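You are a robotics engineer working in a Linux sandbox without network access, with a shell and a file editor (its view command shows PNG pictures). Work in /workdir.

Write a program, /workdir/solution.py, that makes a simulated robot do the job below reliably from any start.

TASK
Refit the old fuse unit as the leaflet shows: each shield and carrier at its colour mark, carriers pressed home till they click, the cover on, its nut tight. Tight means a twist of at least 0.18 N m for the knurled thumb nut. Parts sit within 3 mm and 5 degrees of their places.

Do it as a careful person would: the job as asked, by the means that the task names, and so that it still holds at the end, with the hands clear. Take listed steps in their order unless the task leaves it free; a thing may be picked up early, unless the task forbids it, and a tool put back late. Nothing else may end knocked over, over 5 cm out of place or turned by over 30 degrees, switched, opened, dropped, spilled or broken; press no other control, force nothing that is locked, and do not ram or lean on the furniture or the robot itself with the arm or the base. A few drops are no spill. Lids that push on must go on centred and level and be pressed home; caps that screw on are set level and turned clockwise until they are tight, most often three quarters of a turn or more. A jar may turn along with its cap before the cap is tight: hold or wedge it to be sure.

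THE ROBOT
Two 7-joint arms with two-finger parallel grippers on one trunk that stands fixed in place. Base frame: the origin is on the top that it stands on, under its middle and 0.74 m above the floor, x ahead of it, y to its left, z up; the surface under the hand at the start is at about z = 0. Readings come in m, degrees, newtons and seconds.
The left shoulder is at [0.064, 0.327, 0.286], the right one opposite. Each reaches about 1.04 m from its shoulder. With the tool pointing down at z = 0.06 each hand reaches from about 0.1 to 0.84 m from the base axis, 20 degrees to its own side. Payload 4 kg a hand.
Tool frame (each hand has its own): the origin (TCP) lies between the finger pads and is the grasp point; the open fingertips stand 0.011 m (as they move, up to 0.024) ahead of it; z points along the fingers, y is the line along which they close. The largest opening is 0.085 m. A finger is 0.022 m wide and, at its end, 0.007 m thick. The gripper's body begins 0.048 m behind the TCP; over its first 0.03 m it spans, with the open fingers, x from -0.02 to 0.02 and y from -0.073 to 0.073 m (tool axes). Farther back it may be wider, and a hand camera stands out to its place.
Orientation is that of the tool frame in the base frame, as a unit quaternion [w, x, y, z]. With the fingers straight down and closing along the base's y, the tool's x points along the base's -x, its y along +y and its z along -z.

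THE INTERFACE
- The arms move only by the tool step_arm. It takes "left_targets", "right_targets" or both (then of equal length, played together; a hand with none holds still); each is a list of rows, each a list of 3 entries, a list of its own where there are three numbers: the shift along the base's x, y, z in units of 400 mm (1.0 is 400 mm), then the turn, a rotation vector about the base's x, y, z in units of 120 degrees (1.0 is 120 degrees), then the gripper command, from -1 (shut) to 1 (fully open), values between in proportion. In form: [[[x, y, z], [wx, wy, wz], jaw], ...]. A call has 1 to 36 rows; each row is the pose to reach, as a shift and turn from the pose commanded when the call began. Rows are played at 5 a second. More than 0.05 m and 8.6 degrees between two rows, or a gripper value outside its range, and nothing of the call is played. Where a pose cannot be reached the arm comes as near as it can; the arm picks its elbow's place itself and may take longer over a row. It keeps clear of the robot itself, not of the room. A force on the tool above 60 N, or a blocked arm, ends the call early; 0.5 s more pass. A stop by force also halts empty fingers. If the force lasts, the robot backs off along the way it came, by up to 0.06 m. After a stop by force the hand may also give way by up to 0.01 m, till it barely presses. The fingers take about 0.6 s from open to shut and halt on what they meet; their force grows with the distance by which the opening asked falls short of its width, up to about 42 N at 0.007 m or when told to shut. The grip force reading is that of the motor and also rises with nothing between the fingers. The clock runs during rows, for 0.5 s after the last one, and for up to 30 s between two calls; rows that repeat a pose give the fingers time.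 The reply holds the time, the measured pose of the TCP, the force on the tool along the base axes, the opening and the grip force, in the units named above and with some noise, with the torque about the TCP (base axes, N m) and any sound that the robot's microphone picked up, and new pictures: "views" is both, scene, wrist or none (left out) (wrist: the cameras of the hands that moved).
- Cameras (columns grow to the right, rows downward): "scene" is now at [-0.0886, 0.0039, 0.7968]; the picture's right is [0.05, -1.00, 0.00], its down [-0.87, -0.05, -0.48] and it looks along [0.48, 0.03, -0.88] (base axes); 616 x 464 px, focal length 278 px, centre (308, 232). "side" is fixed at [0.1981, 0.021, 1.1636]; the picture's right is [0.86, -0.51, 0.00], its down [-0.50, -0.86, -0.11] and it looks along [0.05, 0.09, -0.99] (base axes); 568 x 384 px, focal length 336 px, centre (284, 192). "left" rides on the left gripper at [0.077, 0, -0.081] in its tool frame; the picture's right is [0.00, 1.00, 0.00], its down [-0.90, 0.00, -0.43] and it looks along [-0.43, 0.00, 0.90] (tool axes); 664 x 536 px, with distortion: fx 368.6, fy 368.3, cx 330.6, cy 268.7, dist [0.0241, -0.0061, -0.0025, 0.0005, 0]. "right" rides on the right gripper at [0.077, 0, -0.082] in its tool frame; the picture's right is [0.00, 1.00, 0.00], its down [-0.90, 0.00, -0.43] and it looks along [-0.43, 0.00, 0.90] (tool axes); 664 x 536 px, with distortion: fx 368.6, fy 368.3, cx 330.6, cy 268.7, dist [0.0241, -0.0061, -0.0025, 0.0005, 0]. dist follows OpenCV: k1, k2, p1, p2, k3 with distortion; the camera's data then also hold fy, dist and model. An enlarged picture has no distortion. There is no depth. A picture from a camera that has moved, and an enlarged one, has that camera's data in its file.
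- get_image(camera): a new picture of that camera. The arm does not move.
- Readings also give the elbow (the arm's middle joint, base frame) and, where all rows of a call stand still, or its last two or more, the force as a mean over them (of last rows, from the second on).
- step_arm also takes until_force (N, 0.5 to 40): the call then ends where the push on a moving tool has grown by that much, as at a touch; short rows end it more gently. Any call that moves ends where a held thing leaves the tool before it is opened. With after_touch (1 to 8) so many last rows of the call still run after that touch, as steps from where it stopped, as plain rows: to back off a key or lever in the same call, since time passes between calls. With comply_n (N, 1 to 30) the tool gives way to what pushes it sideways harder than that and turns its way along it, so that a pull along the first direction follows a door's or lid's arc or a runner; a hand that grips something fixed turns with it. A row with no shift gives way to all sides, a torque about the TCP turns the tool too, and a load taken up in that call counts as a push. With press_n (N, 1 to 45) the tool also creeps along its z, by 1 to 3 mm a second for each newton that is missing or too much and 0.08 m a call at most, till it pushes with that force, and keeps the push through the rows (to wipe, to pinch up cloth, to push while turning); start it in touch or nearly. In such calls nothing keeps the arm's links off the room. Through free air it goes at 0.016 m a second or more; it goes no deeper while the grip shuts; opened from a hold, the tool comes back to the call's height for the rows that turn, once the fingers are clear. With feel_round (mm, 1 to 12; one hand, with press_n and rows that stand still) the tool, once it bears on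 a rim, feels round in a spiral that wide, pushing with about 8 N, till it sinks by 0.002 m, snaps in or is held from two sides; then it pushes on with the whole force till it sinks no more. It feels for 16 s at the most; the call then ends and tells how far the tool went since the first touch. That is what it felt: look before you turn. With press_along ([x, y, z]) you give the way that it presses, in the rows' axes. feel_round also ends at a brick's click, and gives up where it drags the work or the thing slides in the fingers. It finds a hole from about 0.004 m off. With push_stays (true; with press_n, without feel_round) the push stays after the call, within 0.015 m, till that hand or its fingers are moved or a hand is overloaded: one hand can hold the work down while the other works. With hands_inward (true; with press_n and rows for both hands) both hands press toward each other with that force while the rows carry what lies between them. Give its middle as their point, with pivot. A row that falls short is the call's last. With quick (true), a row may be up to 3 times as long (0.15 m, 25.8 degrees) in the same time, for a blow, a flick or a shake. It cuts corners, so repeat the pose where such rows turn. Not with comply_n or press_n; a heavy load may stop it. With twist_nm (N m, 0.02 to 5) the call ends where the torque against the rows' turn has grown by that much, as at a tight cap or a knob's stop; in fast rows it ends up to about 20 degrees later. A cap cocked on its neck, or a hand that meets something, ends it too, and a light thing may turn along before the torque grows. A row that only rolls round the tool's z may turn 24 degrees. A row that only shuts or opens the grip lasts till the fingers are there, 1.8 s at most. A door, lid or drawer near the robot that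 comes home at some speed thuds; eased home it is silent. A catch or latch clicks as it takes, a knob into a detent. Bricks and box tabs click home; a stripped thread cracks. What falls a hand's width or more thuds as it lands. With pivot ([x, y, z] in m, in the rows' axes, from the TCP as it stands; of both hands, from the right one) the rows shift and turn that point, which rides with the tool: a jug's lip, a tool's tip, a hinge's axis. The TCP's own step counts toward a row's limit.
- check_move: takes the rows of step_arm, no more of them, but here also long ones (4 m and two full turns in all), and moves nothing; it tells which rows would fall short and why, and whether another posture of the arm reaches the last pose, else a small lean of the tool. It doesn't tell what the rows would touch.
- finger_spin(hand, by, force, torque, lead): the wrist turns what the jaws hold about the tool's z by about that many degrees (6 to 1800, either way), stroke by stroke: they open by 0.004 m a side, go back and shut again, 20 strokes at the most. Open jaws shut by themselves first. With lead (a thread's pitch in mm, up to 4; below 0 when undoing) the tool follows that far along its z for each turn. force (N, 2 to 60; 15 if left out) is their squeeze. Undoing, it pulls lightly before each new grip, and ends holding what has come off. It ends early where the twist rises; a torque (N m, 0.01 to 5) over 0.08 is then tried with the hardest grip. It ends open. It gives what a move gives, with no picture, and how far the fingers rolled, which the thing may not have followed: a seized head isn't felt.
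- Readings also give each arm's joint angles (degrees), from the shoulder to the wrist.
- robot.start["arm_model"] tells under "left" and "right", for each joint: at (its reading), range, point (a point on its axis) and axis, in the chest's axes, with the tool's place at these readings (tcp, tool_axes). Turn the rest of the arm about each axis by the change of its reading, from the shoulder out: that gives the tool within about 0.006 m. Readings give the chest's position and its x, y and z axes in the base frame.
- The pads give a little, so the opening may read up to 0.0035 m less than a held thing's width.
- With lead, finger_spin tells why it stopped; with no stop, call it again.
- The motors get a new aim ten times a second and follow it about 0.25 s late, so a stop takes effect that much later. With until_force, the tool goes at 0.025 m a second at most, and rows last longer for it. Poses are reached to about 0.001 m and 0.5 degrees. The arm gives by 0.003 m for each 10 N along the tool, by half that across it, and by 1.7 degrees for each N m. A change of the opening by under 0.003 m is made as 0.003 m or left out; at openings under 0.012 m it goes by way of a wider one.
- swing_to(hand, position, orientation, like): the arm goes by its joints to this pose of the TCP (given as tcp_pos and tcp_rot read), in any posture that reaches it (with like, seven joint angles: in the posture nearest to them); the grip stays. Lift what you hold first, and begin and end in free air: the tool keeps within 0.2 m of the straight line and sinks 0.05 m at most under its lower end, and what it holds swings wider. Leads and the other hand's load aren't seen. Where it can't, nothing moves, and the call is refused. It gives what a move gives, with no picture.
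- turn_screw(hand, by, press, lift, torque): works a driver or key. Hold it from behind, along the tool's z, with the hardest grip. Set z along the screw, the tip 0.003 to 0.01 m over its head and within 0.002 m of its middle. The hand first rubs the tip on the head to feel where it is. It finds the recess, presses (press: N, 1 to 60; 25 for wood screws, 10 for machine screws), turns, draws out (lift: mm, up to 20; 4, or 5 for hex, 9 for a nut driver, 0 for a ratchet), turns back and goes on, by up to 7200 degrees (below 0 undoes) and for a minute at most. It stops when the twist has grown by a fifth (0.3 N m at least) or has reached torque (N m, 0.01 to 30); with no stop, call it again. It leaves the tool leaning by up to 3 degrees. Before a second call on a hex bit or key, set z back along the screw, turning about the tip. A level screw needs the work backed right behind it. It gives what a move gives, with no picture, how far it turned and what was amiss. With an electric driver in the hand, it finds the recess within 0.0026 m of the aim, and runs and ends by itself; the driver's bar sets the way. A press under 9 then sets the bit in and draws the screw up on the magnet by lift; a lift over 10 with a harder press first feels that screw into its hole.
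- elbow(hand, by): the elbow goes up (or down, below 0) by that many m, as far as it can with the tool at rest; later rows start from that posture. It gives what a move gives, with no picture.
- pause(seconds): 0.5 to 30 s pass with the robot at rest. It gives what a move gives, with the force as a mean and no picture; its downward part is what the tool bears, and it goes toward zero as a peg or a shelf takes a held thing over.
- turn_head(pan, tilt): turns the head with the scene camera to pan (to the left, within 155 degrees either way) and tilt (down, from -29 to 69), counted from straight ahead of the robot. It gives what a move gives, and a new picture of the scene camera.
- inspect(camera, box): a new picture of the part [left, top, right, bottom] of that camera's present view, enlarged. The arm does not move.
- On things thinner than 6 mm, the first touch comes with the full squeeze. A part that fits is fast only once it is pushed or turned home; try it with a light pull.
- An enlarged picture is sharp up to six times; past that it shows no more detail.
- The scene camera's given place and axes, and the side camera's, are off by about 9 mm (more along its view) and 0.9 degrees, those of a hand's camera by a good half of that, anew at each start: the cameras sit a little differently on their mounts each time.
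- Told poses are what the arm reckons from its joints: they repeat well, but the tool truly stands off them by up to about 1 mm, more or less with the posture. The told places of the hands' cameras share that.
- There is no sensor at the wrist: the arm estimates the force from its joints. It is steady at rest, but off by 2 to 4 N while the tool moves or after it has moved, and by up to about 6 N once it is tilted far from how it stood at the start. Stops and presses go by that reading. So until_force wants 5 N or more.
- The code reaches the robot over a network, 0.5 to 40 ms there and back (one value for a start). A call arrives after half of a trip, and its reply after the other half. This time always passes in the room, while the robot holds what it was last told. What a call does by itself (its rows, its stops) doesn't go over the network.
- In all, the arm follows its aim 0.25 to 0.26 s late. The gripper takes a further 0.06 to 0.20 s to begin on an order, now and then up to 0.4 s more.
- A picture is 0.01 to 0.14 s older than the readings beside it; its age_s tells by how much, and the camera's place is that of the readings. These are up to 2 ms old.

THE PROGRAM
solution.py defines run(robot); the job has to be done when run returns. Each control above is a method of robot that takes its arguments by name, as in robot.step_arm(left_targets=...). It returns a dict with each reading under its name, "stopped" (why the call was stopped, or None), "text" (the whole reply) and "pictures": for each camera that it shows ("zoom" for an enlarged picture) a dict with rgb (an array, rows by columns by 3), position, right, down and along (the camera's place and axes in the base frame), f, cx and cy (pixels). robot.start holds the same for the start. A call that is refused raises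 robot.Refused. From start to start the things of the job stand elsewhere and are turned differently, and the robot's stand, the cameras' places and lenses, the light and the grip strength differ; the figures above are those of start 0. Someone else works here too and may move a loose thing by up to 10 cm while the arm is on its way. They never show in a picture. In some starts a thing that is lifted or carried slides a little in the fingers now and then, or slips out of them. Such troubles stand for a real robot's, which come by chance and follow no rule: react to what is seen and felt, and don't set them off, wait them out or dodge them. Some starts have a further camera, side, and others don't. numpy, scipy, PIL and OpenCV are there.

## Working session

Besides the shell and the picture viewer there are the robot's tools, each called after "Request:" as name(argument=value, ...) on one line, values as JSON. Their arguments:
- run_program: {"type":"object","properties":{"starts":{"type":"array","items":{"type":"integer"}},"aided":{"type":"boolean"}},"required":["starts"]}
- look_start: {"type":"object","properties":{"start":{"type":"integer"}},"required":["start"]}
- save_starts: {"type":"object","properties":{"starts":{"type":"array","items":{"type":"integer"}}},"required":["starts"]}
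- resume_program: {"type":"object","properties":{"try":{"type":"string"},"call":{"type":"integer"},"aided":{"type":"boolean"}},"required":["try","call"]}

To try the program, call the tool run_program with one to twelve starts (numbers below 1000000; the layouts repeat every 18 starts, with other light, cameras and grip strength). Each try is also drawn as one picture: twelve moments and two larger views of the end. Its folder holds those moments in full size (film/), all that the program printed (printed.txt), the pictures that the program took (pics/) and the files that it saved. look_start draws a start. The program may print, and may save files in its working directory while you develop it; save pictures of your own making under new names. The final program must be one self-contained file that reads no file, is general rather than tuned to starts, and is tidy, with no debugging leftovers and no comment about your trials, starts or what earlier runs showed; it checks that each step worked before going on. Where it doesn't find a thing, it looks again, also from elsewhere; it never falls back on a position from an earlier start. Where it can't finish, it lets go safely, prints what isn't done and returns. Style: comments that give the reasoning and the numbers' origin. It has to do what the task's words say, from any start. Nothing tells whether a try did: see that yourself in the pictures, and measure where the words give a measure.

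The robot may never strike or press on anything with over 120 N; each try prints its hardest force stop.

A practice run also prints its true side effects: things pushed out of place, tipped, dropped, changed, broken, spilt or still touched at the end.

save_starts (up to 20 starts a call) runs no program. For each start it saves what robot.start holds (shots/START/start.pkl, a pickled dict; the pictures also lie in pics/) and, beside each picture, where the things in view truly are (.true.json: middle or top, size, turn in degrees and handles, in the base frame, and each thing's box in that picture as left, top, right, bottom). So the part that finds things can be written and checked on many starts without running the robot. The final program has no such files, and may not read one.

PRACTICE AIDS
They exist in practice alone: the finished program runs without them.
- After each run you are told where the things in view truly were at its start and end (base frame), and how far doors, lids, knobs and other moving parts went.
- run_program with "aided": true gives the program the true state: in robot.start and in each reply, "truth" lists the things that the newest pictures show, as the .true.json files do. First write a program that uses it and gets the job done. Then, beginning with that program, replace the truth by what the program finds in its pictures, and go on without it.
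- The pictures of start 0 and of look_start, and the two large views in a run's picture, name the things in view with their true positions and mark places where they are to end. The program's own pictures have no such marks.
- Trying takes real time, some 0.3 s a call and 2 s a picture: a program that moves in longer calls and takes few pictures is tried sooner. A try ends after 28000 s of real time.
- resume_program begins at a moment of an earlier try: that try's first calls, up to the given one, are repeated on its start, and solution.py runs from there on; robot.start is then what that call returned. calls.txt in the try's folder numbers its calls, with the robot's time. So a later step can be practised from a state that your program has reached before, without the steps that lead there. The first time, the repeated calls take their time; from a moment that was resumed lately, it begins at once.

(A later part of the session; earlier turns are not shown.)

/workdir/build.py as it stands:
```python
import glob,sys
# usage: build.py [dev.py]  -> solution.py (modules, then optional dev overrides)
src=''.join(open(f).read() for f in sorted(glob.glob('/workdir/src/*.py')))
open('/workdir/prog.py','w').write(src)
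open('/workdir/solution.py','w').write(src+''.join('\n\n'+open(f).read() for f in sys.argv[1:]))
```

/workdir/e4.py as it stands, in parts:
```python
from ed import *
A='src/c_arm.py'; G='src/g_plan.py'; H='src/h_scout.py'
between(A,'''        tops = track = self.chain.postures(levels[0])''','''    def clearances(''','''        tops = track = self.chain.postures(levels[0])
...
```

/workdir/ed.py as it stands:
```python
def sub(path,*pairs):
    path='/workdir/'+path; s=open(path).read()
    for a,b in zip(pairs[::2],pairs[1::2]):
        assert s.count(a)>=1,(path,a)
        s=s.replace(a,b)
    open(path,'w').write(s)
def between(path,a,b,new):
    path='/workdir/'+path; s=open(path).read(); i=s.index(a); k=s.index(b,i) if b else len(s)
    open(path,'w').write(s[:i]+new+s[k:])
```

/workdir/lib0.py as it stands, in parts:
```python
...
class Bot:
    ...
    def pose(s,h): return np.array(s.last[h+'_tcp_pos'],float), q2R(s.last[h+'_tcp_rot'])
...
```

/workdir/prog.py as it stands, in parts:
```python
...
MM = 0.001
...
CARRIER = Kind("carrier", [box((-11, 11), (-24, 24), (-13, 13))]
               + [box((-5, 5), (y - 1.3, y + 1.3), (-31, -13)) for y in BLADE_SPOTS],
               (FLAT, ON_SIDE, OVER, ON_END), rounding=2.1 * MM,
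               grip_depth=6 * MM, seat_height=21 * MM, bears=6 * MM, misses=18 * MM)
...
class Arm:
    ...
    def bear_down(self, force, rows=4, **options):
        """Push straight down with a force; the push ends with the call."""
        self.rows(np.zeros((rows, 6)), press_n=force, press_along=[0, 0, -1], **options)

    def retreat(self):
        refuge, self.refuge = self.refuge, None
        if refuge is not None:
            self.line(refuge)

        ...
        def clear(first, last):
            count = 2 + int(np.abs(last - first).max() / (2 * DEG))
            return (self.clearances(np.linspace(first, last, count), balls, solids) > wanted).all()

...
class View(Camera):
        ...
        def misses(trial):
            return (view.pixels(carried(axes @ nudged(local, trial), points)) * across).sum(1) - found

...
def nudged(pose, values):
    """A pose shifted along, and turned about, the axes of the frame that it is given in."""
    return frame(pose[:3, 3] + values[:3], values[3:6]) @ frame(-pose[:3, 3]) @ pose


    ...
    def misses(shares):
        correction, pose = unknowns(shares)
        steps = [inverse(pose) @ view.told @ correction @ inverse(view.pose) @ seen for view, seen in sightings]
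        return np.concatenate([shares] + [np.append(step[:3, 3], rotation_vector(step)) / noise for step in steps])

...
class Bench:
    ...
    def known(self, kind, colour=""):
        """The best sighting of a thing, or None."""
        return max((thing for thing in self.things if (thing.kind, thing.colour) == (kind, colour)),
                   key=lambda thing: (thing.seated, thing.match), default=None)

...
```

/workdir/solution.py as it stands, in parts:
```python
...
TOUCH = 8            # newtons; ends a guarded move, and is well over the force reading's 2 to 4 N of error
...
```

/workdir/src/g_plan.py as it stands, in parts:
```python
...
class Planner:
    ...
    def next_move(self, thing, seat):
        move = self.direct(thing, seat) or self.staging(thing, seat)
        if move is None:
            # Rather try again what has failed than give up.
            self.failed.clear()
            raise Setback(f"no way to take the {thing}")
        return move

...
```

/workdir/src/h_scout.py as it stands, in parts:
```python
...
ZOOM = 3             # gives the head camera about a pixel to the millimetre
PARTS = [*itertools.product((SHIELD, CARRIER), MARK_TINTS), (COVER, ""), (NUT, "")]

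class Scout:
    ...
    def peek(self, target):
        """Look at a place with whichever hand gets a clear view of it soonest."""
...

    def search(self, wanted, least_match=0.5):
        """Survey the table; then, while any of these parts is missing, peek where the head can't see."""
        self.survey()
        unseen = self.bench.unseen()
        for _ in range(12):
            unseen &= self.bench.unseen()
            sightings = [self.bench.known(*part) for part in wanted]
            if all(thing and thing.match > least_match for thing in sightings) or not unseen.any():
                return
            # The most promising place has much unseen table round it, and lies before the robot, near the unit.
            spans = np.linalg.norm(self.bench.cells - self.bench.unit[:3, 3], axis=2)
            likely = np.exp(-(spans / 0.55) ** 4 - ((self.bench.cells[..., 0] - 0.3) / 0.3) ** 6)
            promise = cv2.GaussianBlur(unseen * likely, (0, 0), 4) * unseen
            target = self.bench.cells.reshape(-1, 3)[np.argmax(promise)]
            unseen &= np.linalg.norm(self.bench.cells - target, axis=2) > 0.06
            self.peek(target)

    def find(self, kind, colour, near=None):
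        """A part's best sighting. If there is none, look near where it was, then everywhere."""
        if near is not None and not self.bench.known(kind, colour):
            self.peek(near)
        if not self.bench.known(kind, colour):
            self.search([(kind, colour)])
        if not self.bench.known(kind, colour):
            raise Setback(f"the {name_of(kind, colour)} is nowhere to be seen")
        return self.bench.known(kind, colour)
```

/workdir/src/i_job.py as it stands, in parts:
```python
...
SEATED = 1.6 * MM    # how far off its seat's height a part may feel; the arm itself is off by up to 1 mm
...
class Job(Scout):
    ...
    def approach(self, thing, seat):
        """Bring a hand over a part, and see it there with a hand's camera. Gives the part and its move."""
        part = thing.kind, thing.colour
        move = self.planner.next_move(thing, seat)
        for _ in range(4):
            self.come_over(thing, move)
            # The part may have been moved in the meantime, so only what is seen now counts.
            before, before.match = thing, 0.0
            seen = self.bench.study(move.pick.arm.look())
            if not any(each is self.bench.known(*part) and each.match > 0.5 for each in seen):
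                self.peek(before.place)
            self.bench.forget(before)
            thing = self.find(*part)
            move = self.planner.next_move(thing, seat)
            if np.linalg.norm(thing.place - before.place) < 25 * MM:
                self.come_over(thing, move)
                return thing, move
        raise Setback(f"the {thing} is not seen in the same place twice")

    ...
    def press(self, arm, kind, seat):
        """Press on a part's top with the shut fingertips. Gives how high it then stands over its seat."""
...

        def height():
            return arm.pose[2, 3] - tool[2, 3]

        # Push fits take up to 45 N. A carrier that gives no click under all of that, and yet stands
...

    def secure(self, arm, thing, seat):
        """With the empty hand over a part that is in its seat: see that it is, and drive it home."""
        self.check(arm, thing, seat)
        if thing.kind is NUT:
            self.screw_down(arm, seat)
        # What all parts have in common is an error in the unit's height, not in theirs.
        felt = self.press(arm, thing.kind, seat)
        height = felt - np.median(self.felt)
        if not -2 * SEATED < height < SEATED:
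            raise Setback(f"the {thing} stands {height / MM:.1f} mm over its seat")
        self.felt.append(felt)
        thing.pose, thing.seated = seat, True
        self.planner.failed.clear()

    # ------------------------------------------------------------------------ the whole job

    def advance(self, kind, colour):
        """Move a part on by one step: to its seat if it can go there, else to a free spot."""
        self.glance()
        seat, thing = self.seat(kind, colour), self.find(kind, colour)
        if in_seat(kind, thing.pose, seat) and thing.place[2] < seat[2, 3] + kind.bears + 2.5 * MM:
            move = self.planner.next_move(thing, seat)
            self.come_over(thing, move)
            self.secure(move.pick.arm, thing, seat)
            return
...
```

```bash
cd /workdir; export OMP_NUM_THREADS=1 OPENBLAS_NUM_THREADS=1; cp -r src src_028; grep -n "\.find(\|0\.5" src/h_scout.py src/i_job.py; python3 - <<'E'
from ed import *
between('src/h_scout.py','''    def find(self, kind, colour, near=None):''','''        if not self.bench.known(kind, colour):
            self.search''','''    def find(self, kind, colour):
        """A part's best sighting. If that is faint, look closer; if there is none, look everywhere."""
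        thing = self.bench.known(kind, colour)
        if thing and thing.match < FAINT:
            self.peek(thing.place)
''')
sub('src/h_scout.py','least_match=0.5','least_match=FAINT','thing.match > least_match','thing.match >= least_match',
'''PARTS = [''','''FAINT = 0.5          # a plain view of a part matches by 0.6 to 1, a misreading mostly by less than this
PARTS = [''')
sub('src/g_plan.py','''            # Rather try again what has failed than give up.
            self.failed.clear()
''','''            # Rather than give up, doubt the sighting, and try again what has failed.
            thing.match = 0.0
            self.failed.clear()
''')
sub('src/i_job.py','each.match > 0.5','each.match > FAINT')
between('src/i_job.py','''        def height():
            return arm.pose[2, 3] - tool[2, 3]
''','''    def secure(''','''        # What all parts have in common is an error in the unit's height, not in theirs.
        usual = np.median(self.felt)

        def height():
            return arm.pose[2, 3] - tool[2, 3] - usual

        # Push fits take up to 45 N. A carrier that gives no click under all of that, and yet stands
        # at its seat's height, has clicked before. Other parts only get a second, firmer touch.
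        unlatched = kind is CARRIER
        for force in (25, 35, 45, 45) if unlatched else (14,):
            if height() < kind.bears + 4 * MM and (unlatched or height() > SEATED / 2):
                arm.bear_down(force, rows=8)
                unlatched &= "snap" not in str(arm.reply.get("heard"))
        found = height()
        self.felt.append(found + usual)
        arm.retreat()
        return found

''')
sub('src/i_job.py','''        # What all parts have in common is an error in the unit's height, not in theirs.
        felt = self.press(arm, thing.kind, seat)
        height = felt - np.median(self.felt)
''','''        height = self.press(arm, thing.kind, seat)
''','''        self.felt.append(felt)
''','')
E
sed -n '/def press/,/the whole job/p' src/i_job.py
```

```text
src/h_scout.py:147:    def search(self, wanted, least_match=0.5):
src/h_scout.py:158:            likely = np.exp(-(spans / 0.55) ** 4 - ((self.bench.cells[..., 0] - 0.3) / 0.3) ** 6)
src/i_job.py:23:        self.felt = [-0.5 * MM]  # how high over their seats fitted parts have felt; the pads give by this much
src/i_job.py:51:            if not any(each is self.bench.known(*part) and each.match > 0.5 for each in seen):
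src/i_job.py:54:            thing = self.find(*part)
src/i_job.py:155:                arm.rows(np.outer([0.5, 1, 0.5, 0, -0.5, -1, -0.5, 0, 0], [0, 0, 0, 0, 0, DEG]), press_n=force)
src/i_job.py:169:                                spread_of((2, 2, 2), (0.5, 0.5, 2)), self.bench.screens())
src/i_job.py:254:        seat, thing = self.seat(kind, colour), self.find(kind, colour)
    def press(self, arm, kind, seat):
        """Press on a part's top with the shut fingertips. Gives how high it then stands over its seat."""
        top = carried(seat, (22 * MM * (kind is COVER), 0, kind.half[2]))    # between stud and handle
        tool = frame_of(top + tip_reach(0) * UP, arm.pose[:3, 0], -UP)
        arm.set_fingers(0)
        arm.line(raised(tool, arm.pose[2, 3] - tool[2, 3]))
        arm.dip(raised(tool, kind.bears))
        arm.bear_down(TOUCH)

        # What all parts have in common is an error in the unit's height, not in theirs.
        usual = np.median(self.felt)

        def height():
            return arm.pose[2, 3] - tool[2, 3] - usual

        # Push fits take up to 45 N. A carrier that gives no click under all of that, and yet stands
        # at its seat's height, has clicked before. Other parts only get a second, firmer touch.
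        unlatched = kind is CARRIER
        for force in (25, 35, 45, 45) if unlatched else (14,):
            if height() < kind.bears + 4 * MM and (unlatched or height() > SEATED / 2):
                arm.bear_down(force, rows=8)
                unlatched &= "snap" not in str(arm.reply.get("heard"))
        found = height()
        self.felt.append(found + usual)
        arm.retreat()
        return found

    def secure(self, arm, thing, seat):
        """With the empty hand over a part that is in its seat: see that it is, and drive it home."""
        self.check(arm, thing, seat)
        if thing.kind is NUT:
            self.screw_down(arm, seat)
        height = self.press(arm, thing.kind, seat)
        if not -2 * SEATED < height < SEATED:
            raise Setback(f"the {thing} stands {height / MM:.1f} mm over its seat")
        thing.pose, thing.seated = seat, True
        self.planner.failed.clear()

    # ------------------------------------------------------------------------ the whole job
```

```bash
cd /workdir; export OMP_NUM_THREADS=1 OPENBLAS_NUM_THREADS=1; python3 - <<'E'
from ed import *
sub('src/i_job.py','''        arm.bear_down(TOUCH)

        # What all parts have in common is an error in the unit's height, not in theirs.
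        usual = np.median(self.felt)

        def height():
            return arm.pose[2, 3] - tool[2, 3] - usual
''','''        arm.bear_down(TOUCH)

        def height():
            # What all parts have in common is an error in the unit's height, not in theirs.
            return arm.pose[2, 3] - tool[2, 3] - np.median(self.felt)
''','''        self.felt.append(found + usual)
''','','''        thing.pose, thing.seated = seat, True
''','''        self.felt.append(height + np.median(self.felt))
        thing.pose, thing.seated = seat, True
''')
E
python3 build.py; awk 'length>120' solution.py; grep -n -i "trial\|start [0-9]\|debug\|earlier\|TODO\|open(\|truth\|pickle" solution.py; sed -n '/^class Job/,/taking a part/p' solution.py | head -20; for s in 35 36 37 38 41; do grep -h -B5 -A7 "left the fingers" runs/028_start$s/log.txt | cut -c1-190 | grep -v glance; echo ---; done | head -130
```

```text
947:        def misses(trial):
948:            return (view.pixels(carried(axes @ nudged(local, trial), points)) * across).sum(1) - found
class Job(Scout):
    """Takes the parts, one by one, to their seats."""

    def __init__(self, robot):
        super().__init__(robot)
        self.colours = None      # of the six ways
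        self.felt = [-0.5 * MM]  # how high over their seats fitted parts have felt; the pads give by this much
        self.attempt = None      # the arm, and the tool pose that it is now making for

    def seat(self, kind, colour):
        way = WAYS[self.colours.index(colour)] * MM if colour else 0
        return self.bench.unit @ frame((way, 0, kind.seat_height))

    def undone(self):
        """The parts that are not yet fitted, in the leaflet's order."""
        return [part for part in PARTS if not (self.bench.known(*part) and self.bench.known(*part).seated)]

    # ------------------------------------------------------------------------ taking a part
   plan yw.caF(363,-158,31|0.96) left FINAL lean 0 w48 o70 flaw0.0 0.2s
[s66 c245 t396] study 1.0s .hoF(234,-248,10|0.51) we.caS(421,-247,11|0.84) yw.caF(364,-158,31|0.89)
   plan yw.caF(364,-158,31|0.89) left FINAL lean 0 w48 o70 flaw0.0 0.2s
[s67 c252 t407]   taken yellow carrier shift [-0.1 -0.1 -0.2] [ 0.   1.1 -0. ] share 0.84 3 w 0.0481
   stopped: in row 5 (left hand): the held thing left the tool step_arm c 253
Trying again: the yellow carrier left the fingers
peek [ 363.4 -157.4    0. ]
[s68 c255 t411] study 1.6s .hoF(234,-248,10|0.62) be.caS(446,-372,11|0.93) we.caS(421,-247,11|0.82) gy.caS(288,-391,11|0.64) yw.caO(363,-257,13|0.77) yw.shF(295,-33,44|0.89)
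[s69 c255 t411] === advance white carrier
   plan we.caS(421,-247,11|0.82) left stage [140. -60.  11.] lean 0 w26 o48 flaw0.0 0.4s
[s71 c259 t423] study 0.8s be.caS(446,-373,11|0.82) we.caS(420,-247,11|0.85) yw.caO(363,-257,13|0.76)
   plan we.caS(420,-247,11|0.85) left stage [140. -60.  11.] lean 0 w26 o48 flaw0.0 0.4s
--
[s147 c615 t1027] study 0.1s .coF(545,284,21|0.71)
   plan .coF(545,284,21|0.71) left FINAL lean 0 w74 o85 flaw0.0 0.6s
[s148 c622 t1037]   taken cover shift [-0.3  0.  -0.3] [-0.2 -0.3 -0. ] share 0.72 3 w 0.0739
   stopped: (left hand): the held thing left the tool swing_to c 625
   SWING FAILED left [ 5. 36. -1. 94.  1. 50. 54.] [ 10.  33.  16.  94. -12.  74.  44.] [545. 285. 116.] [445. 306. 162.] [116. 119. 123. 128. 133. 139. 146. 154. 162.] the cover left the fi
Trying again: the cover left the fingers
peek [461.1 305.6   0. ]
[s150 c627 t1043] study 0.1s .coF(464,296,21|0.73)
[s151 c627 t1043] === advance  cover
   plan .coF(464,296,21|0.73) left FINAL lean 0 w74 o85 flaw0.0 0.2s
[s153 c631 t1047] study 0.1s .coF(464,296,21|0.70)
   plan .coF(464,296,21|0.70) left FINAL lean 0 w74 o85 flaw0.0 0.3s
---
[s46 c161 t285] study 0.6s be.shF(222,324,6|0.98)
   plan be.shF(222,324,6|0.98) right FINAL lean 0 w52 o74 flaw0.0 0.1s
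[s47 c168 t296]   taken blue shield shift [0.  0.5 0. ] [-0.   0.2 -0. ] share 1.0 3 w 0.0521
   stopped: (right hand): the held thing left the tool swing_to c 171
   SWING FAILED right [ 76.  61.   1.  44.  -1.  76. -69.] [  61.   34.   -0.   92.    0.   54. -151.] [222. 324. 106.] [296.  99. 144.] [106. 113. 119. 125. 130. 135. 138. 141. 144.] the bl
Trying again: the blue shield left the fingers
peek [249.7 280.5   0. ]
[s49 c173 t302] study 0.7s rd.shF(327,443,6|1.00) be.shF(248,285,6|0.84) gy.shF(187,497,6|0.90)
[s50 c173 t302] === advance red shield
   plan rd.shF(327,443,6|1.00) left FINAL lean 0 w52 o66 flaw0.0 0.1s
[s52 c180 t317] study 0.5s .coF(507,412,21|0.27) rd.shF(325,443,6|1.00)
   plan rd.shF(325,443,6|1.00) left FINAL lean 0 w52 o66 flaw0.0 0.1s
--
   plan be.caF(424,-318,34|0.88) right FINAL lean 0 w48 o70 flaw0.0 0.2s
[s133 c541 t869]   taken blue carrier shift [-0.8  0.2 -0.3] [-0.1  1.5  0.1] share 0.64 3 w 0.0481
   heard thud swing_to c 545
   stopped: (right hand): the held thing left the tool swing_to c 545
   SWING FAILED right [  31.   24.    0.  101.   -0.   56. -120.] [  61.   33.   -0.   91.    0.   57. -151.] [ 426. -106.  184.] [296.  99. 159.] [184. 182. 179. 176. 173. 169. 166. 162. 15
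Trying again: the blue carrier left the fingers
peek [352.2  38.9   0. ]
[s135 c547 t877] study 1.2s be.caS(402,47,11|0.93) be.shF(295,99,44|0.80)
[s136 c547 t877] === advance blue carrier
   plan be.caS(402,47,11|0.93) right stage [ 620. -340.   11.] lean 10 w48 o62 flaw0.0 12.0s
[s138 c551 t894] study 0.3s be.caS(402,47,11|0.89)
   plan be.caS(402,47,11|0.89) right stage [ 620. -340.   11.] lean 10 w48 o62 flaw0.0 11.2s
--
   plan .nuF(221,-261,10|1.00) left FINAL lean 0 w26 o48 flaw0.0 0.4s
[s170 c694 t1129] study 0.6s .hoF(380,-267,10|0.58) .nuF(220,-260,10|0.93)
   plan .nuF(220,-260,10|0.93) left FINAL lean 0 w26 o48 flaw0.0 0.5s
[s171 c701 t1139]   taken nut shift [-0.3  0.1  0. ] [ 0.   0.4 -0. ] share 0.97 3 w 0.024
   stopped: in row 5 (left hand): the held thing left the tool step_arm c 702
Trying again: the nut left the fingers
peek [ 220.9 -260.4    0. ]
[s172 c704 t1143] study 0.1s .hoF(381,-267,9|0.69) .nuF(212,-258,10|0.77)
[s173 c704 t1143] === advance  nut
   plan .nuF(212,-258,10|0.77) left FINAL lean 0 w26 o48 flaw0.0 0.4s
[s175 c709 t1148] study 0.2s .hoF(380,-267,9|0.16) .nuF(212,-258,10|0.95)
   plan .nuF(212,-258,10|0.95) left FINAL lean 0 w26 o48 flaw0.0 0.4s
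---
   plan be.shF(340,419,6|0.97) left FINAL lean 0 w52 o74 flaw0.0 0.1s
[s51 c178 t291] study 0.6s be.shF(340,419,6|1.00) yw.shF(258,502,6|0.98)
   plan be.shF(340,419,6|1.00) left FINAL lean 0 w52 o74 flaw0.0 0.1s
[s52 c185 t302]   taken blue shield shift [ 0.2 -0.1 -0. ] [ 0.1 -0.4 -0.1] share 1.0 3 w 0.0521
   stopped: in row 5 (left hand): the held thing left the tool step_arm c 186
Trying again: the blue shield left the fingers
peek [339.9 420.7   0. ]
[s53 c188 t306] study 0.8s .coF(540,385,20|0.16) rd.shF(387,629,6|1.00) be.shF(325,500,6|0.90) yw.shF(258,503,6|0.40)
[s54 c188 t306] === advance yellow shield
   plan yw.shF(258,502,6|0.98) left stage [260. 620.   6.] lean 0 w26 o48 flaw0.0 0.5s
[s56 c192 t314] study 0.6s be.shF(325,499,6|0.93) yw.shF(258,502,6|0.98)
   plan yw.shF(258,502,6|0.98) left stage [220. 620.   6.] lean 0 w26 o48 flaw0.0 0.5s
--
   plan .nuF(46,-198,10|0.97) left stage [ 140.  -140.     9.8] lean 20 w26 o48 flaw0.0 1.6s
[s168 c699 t1147] study 0.3s .nuF(45,-198,10|0.95)
   plan .nuF(45,-198,10|0.95) left stage [ 140.  -140.     9.8] lean 20 w26 o48 flaw0.0 1.6s
[s169 c707 t1160]   taken nut shift [-0.6 -0.   0.6] [ 0.  -1.1  0. ] share 0.74 3 w 0.026
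   stopped: in row 5 (left hand): the held thing left the tool step_arm c 708
Trying again: the nut left the fingers
peek [  43.8 -141.8    0. ]
[s170 c711 t1166] study 0.3s .nuF(111,-154,10|0.97)
[s171 c711 t1166] === advance  nut
   plan .nuF(111,-154,10|0.97) left FINAL lean 0 w26 o48 flaw0.0 0.4s
[s173 c716 t1172] study 0.3s .nuF(110,-154,10|0.93)
   plan .nuF(110,-154,10|0.93) left FINAL lean 0 w26 o48 flaw0.0 0.4s
---
[s100 c393 t622] study 0.8s .hoF(304,-459,10|0.82) gn.caS(63,-461,11|0.74) be.caS(229,-566,11|0.80) gy.caF(262,-511,34|0.85)
   plan gy.caF(262,-511,34|0.85) right FINAL lean 0 w48 o70 flaw0.0 0.1s
[s101 c400 t632]   taken grey carrier shift [0. 0. 0.] [0. 0. 0.] share 0.58 3 w 0.0479
   stopped: (right hand): the held thing left the tool swing_to c 403
   SWING FAILED right [-42.  12.   1. 133.  -1.  35. -47.] [  30.    9.    0.  130.    0.   42. -120.] [ 260. -512.  131.] [ 294. -191.  159.] [131. 134. 138. 141. 144. 148. 151. 155. 159.] 
Trying again: the grey carrier left the fingers
peek [ 322.6 -400.5    0. ]
[s103 c405 t639] study 0.6s .hoF(303,-460,10|1.00) gn.caS(65,-462,11|0.46) gy.caS(189,-520,11|0.80)
[s104 c405 t639] === advance blue carrier
   plan be.caS(229,-566,11|0.80) right stage [ 500. -660.   11.] lean 0 w26 o48 flaw0.0 0.4s
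[s106 c409 t645] study 0.7s .hoF(304,-459,10|0.51) be.caS(229,-566,11|0.85) gy.caS(189,-519,11|0.43) .nuF(313,-654,10|0.61)
   plan be.caS(229,-566,11|0.85) right stage [ 500. -660.   11.] lean 0 w26 o48 flaw0.0 0.3s
[s107 c416 t655]   taken blue carrier shift [-0.   0.7 -0. ] [-0.1 -0.1 -0. ] share 0.84 3 w 0.026
   stopped: (right hand): the held thing left the tool swing_to c 419
   SWING FAILED right [-52.  17.   3. 131.  -2.  32. -18.] [-37.  43.  -0.  80.   0.  56. -23.] [ 229. -567.  110.] [ 500. -660.  109.] [110. 111. 113. 113. 113. 113. 112. 111. 109.] the blu
Trying again: the blue carrier left the fingers
peek [ 419.2 -654.4    0. ]
[s109 c421 t661] study 0.4s be.caS(398,-642,11|0.82) .nuF(313,-654,10|0.98)
[s110 c421 t661] === advance green carrier
   plan gn.caS(63,-461,11|0.74) right stage [ 180. -660.   31.] lean 50 w48 o70 flaw0.0 0.8s
[s112 c426 t670] study 0.3s gn.caS(64,-462,11|0.88)
   plan gn.caS(64,-462,11|0.88) right stage [ 180. -660.   31.] lean 50 w48 o70 flaw0.0 0.8s
---
[s114 c452 t711] study 0.3s be.caS(445,-655,11|0.84)
   plan be.caS(445,-655,11|0.84) right stage [ 580. -580.   31.] lean 50 w48 o70 flaw0.0 0.8s
[s115 c459 t722]   taken blue carrier shift [ 1.8  0.2 -0. ] [ 0.1  0.9 -0.1] share 0.6 3 w 0.048
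   stopped: (right hand): the held thing left the tool swing_to c 462
   SWING FAILED right [-62.  38.  -2. 134.  52. -44.  -7.] [-63.  28. -19.  97. -13.  40. -66.] [ 439. -653.  106.] [ 481. -676.  210.] [106. 102. 105. 111. 121. 134. 151. 176. 210.] the blu
Trying again: the blue carrier left the fingers
peek [ 418.8 -768.7    0. ]
[s117 c464 t732] study 0.6s .hoF(305,-556,11|0.51) be.caS(427,-716,11|0.92) .nuF(232,-760,10|0.89)
[s118 c464 t732] === advance blue carrier
   plan be.caS(427,-716,11|0.92) right stage [ 500. -580.   31.] lean 50 w48 o70 flaw0.0 0.9s
[s120 c469 t743] study 0.3s be.caS(426,-717,11|0.85)
   plan be.caS(426,-717,11|0.85) right stage [ 500. -580.   31.] lean 50 w48 o70 flaw0.0 0.8s
---
```

```bash
cd /workdir; python3 - <<'E'
from ed import *
sub('src/d_sight.py','def misses(trial):','def misses(guess):','nudged(local, trial)','nudged(local, guess)')
E
python3 build.py; python3 -c "import solution" && cmp solution.py prog.py && cp solution.py v/solution_029.py; cp -r src src_029
```

```text
(no output)
```

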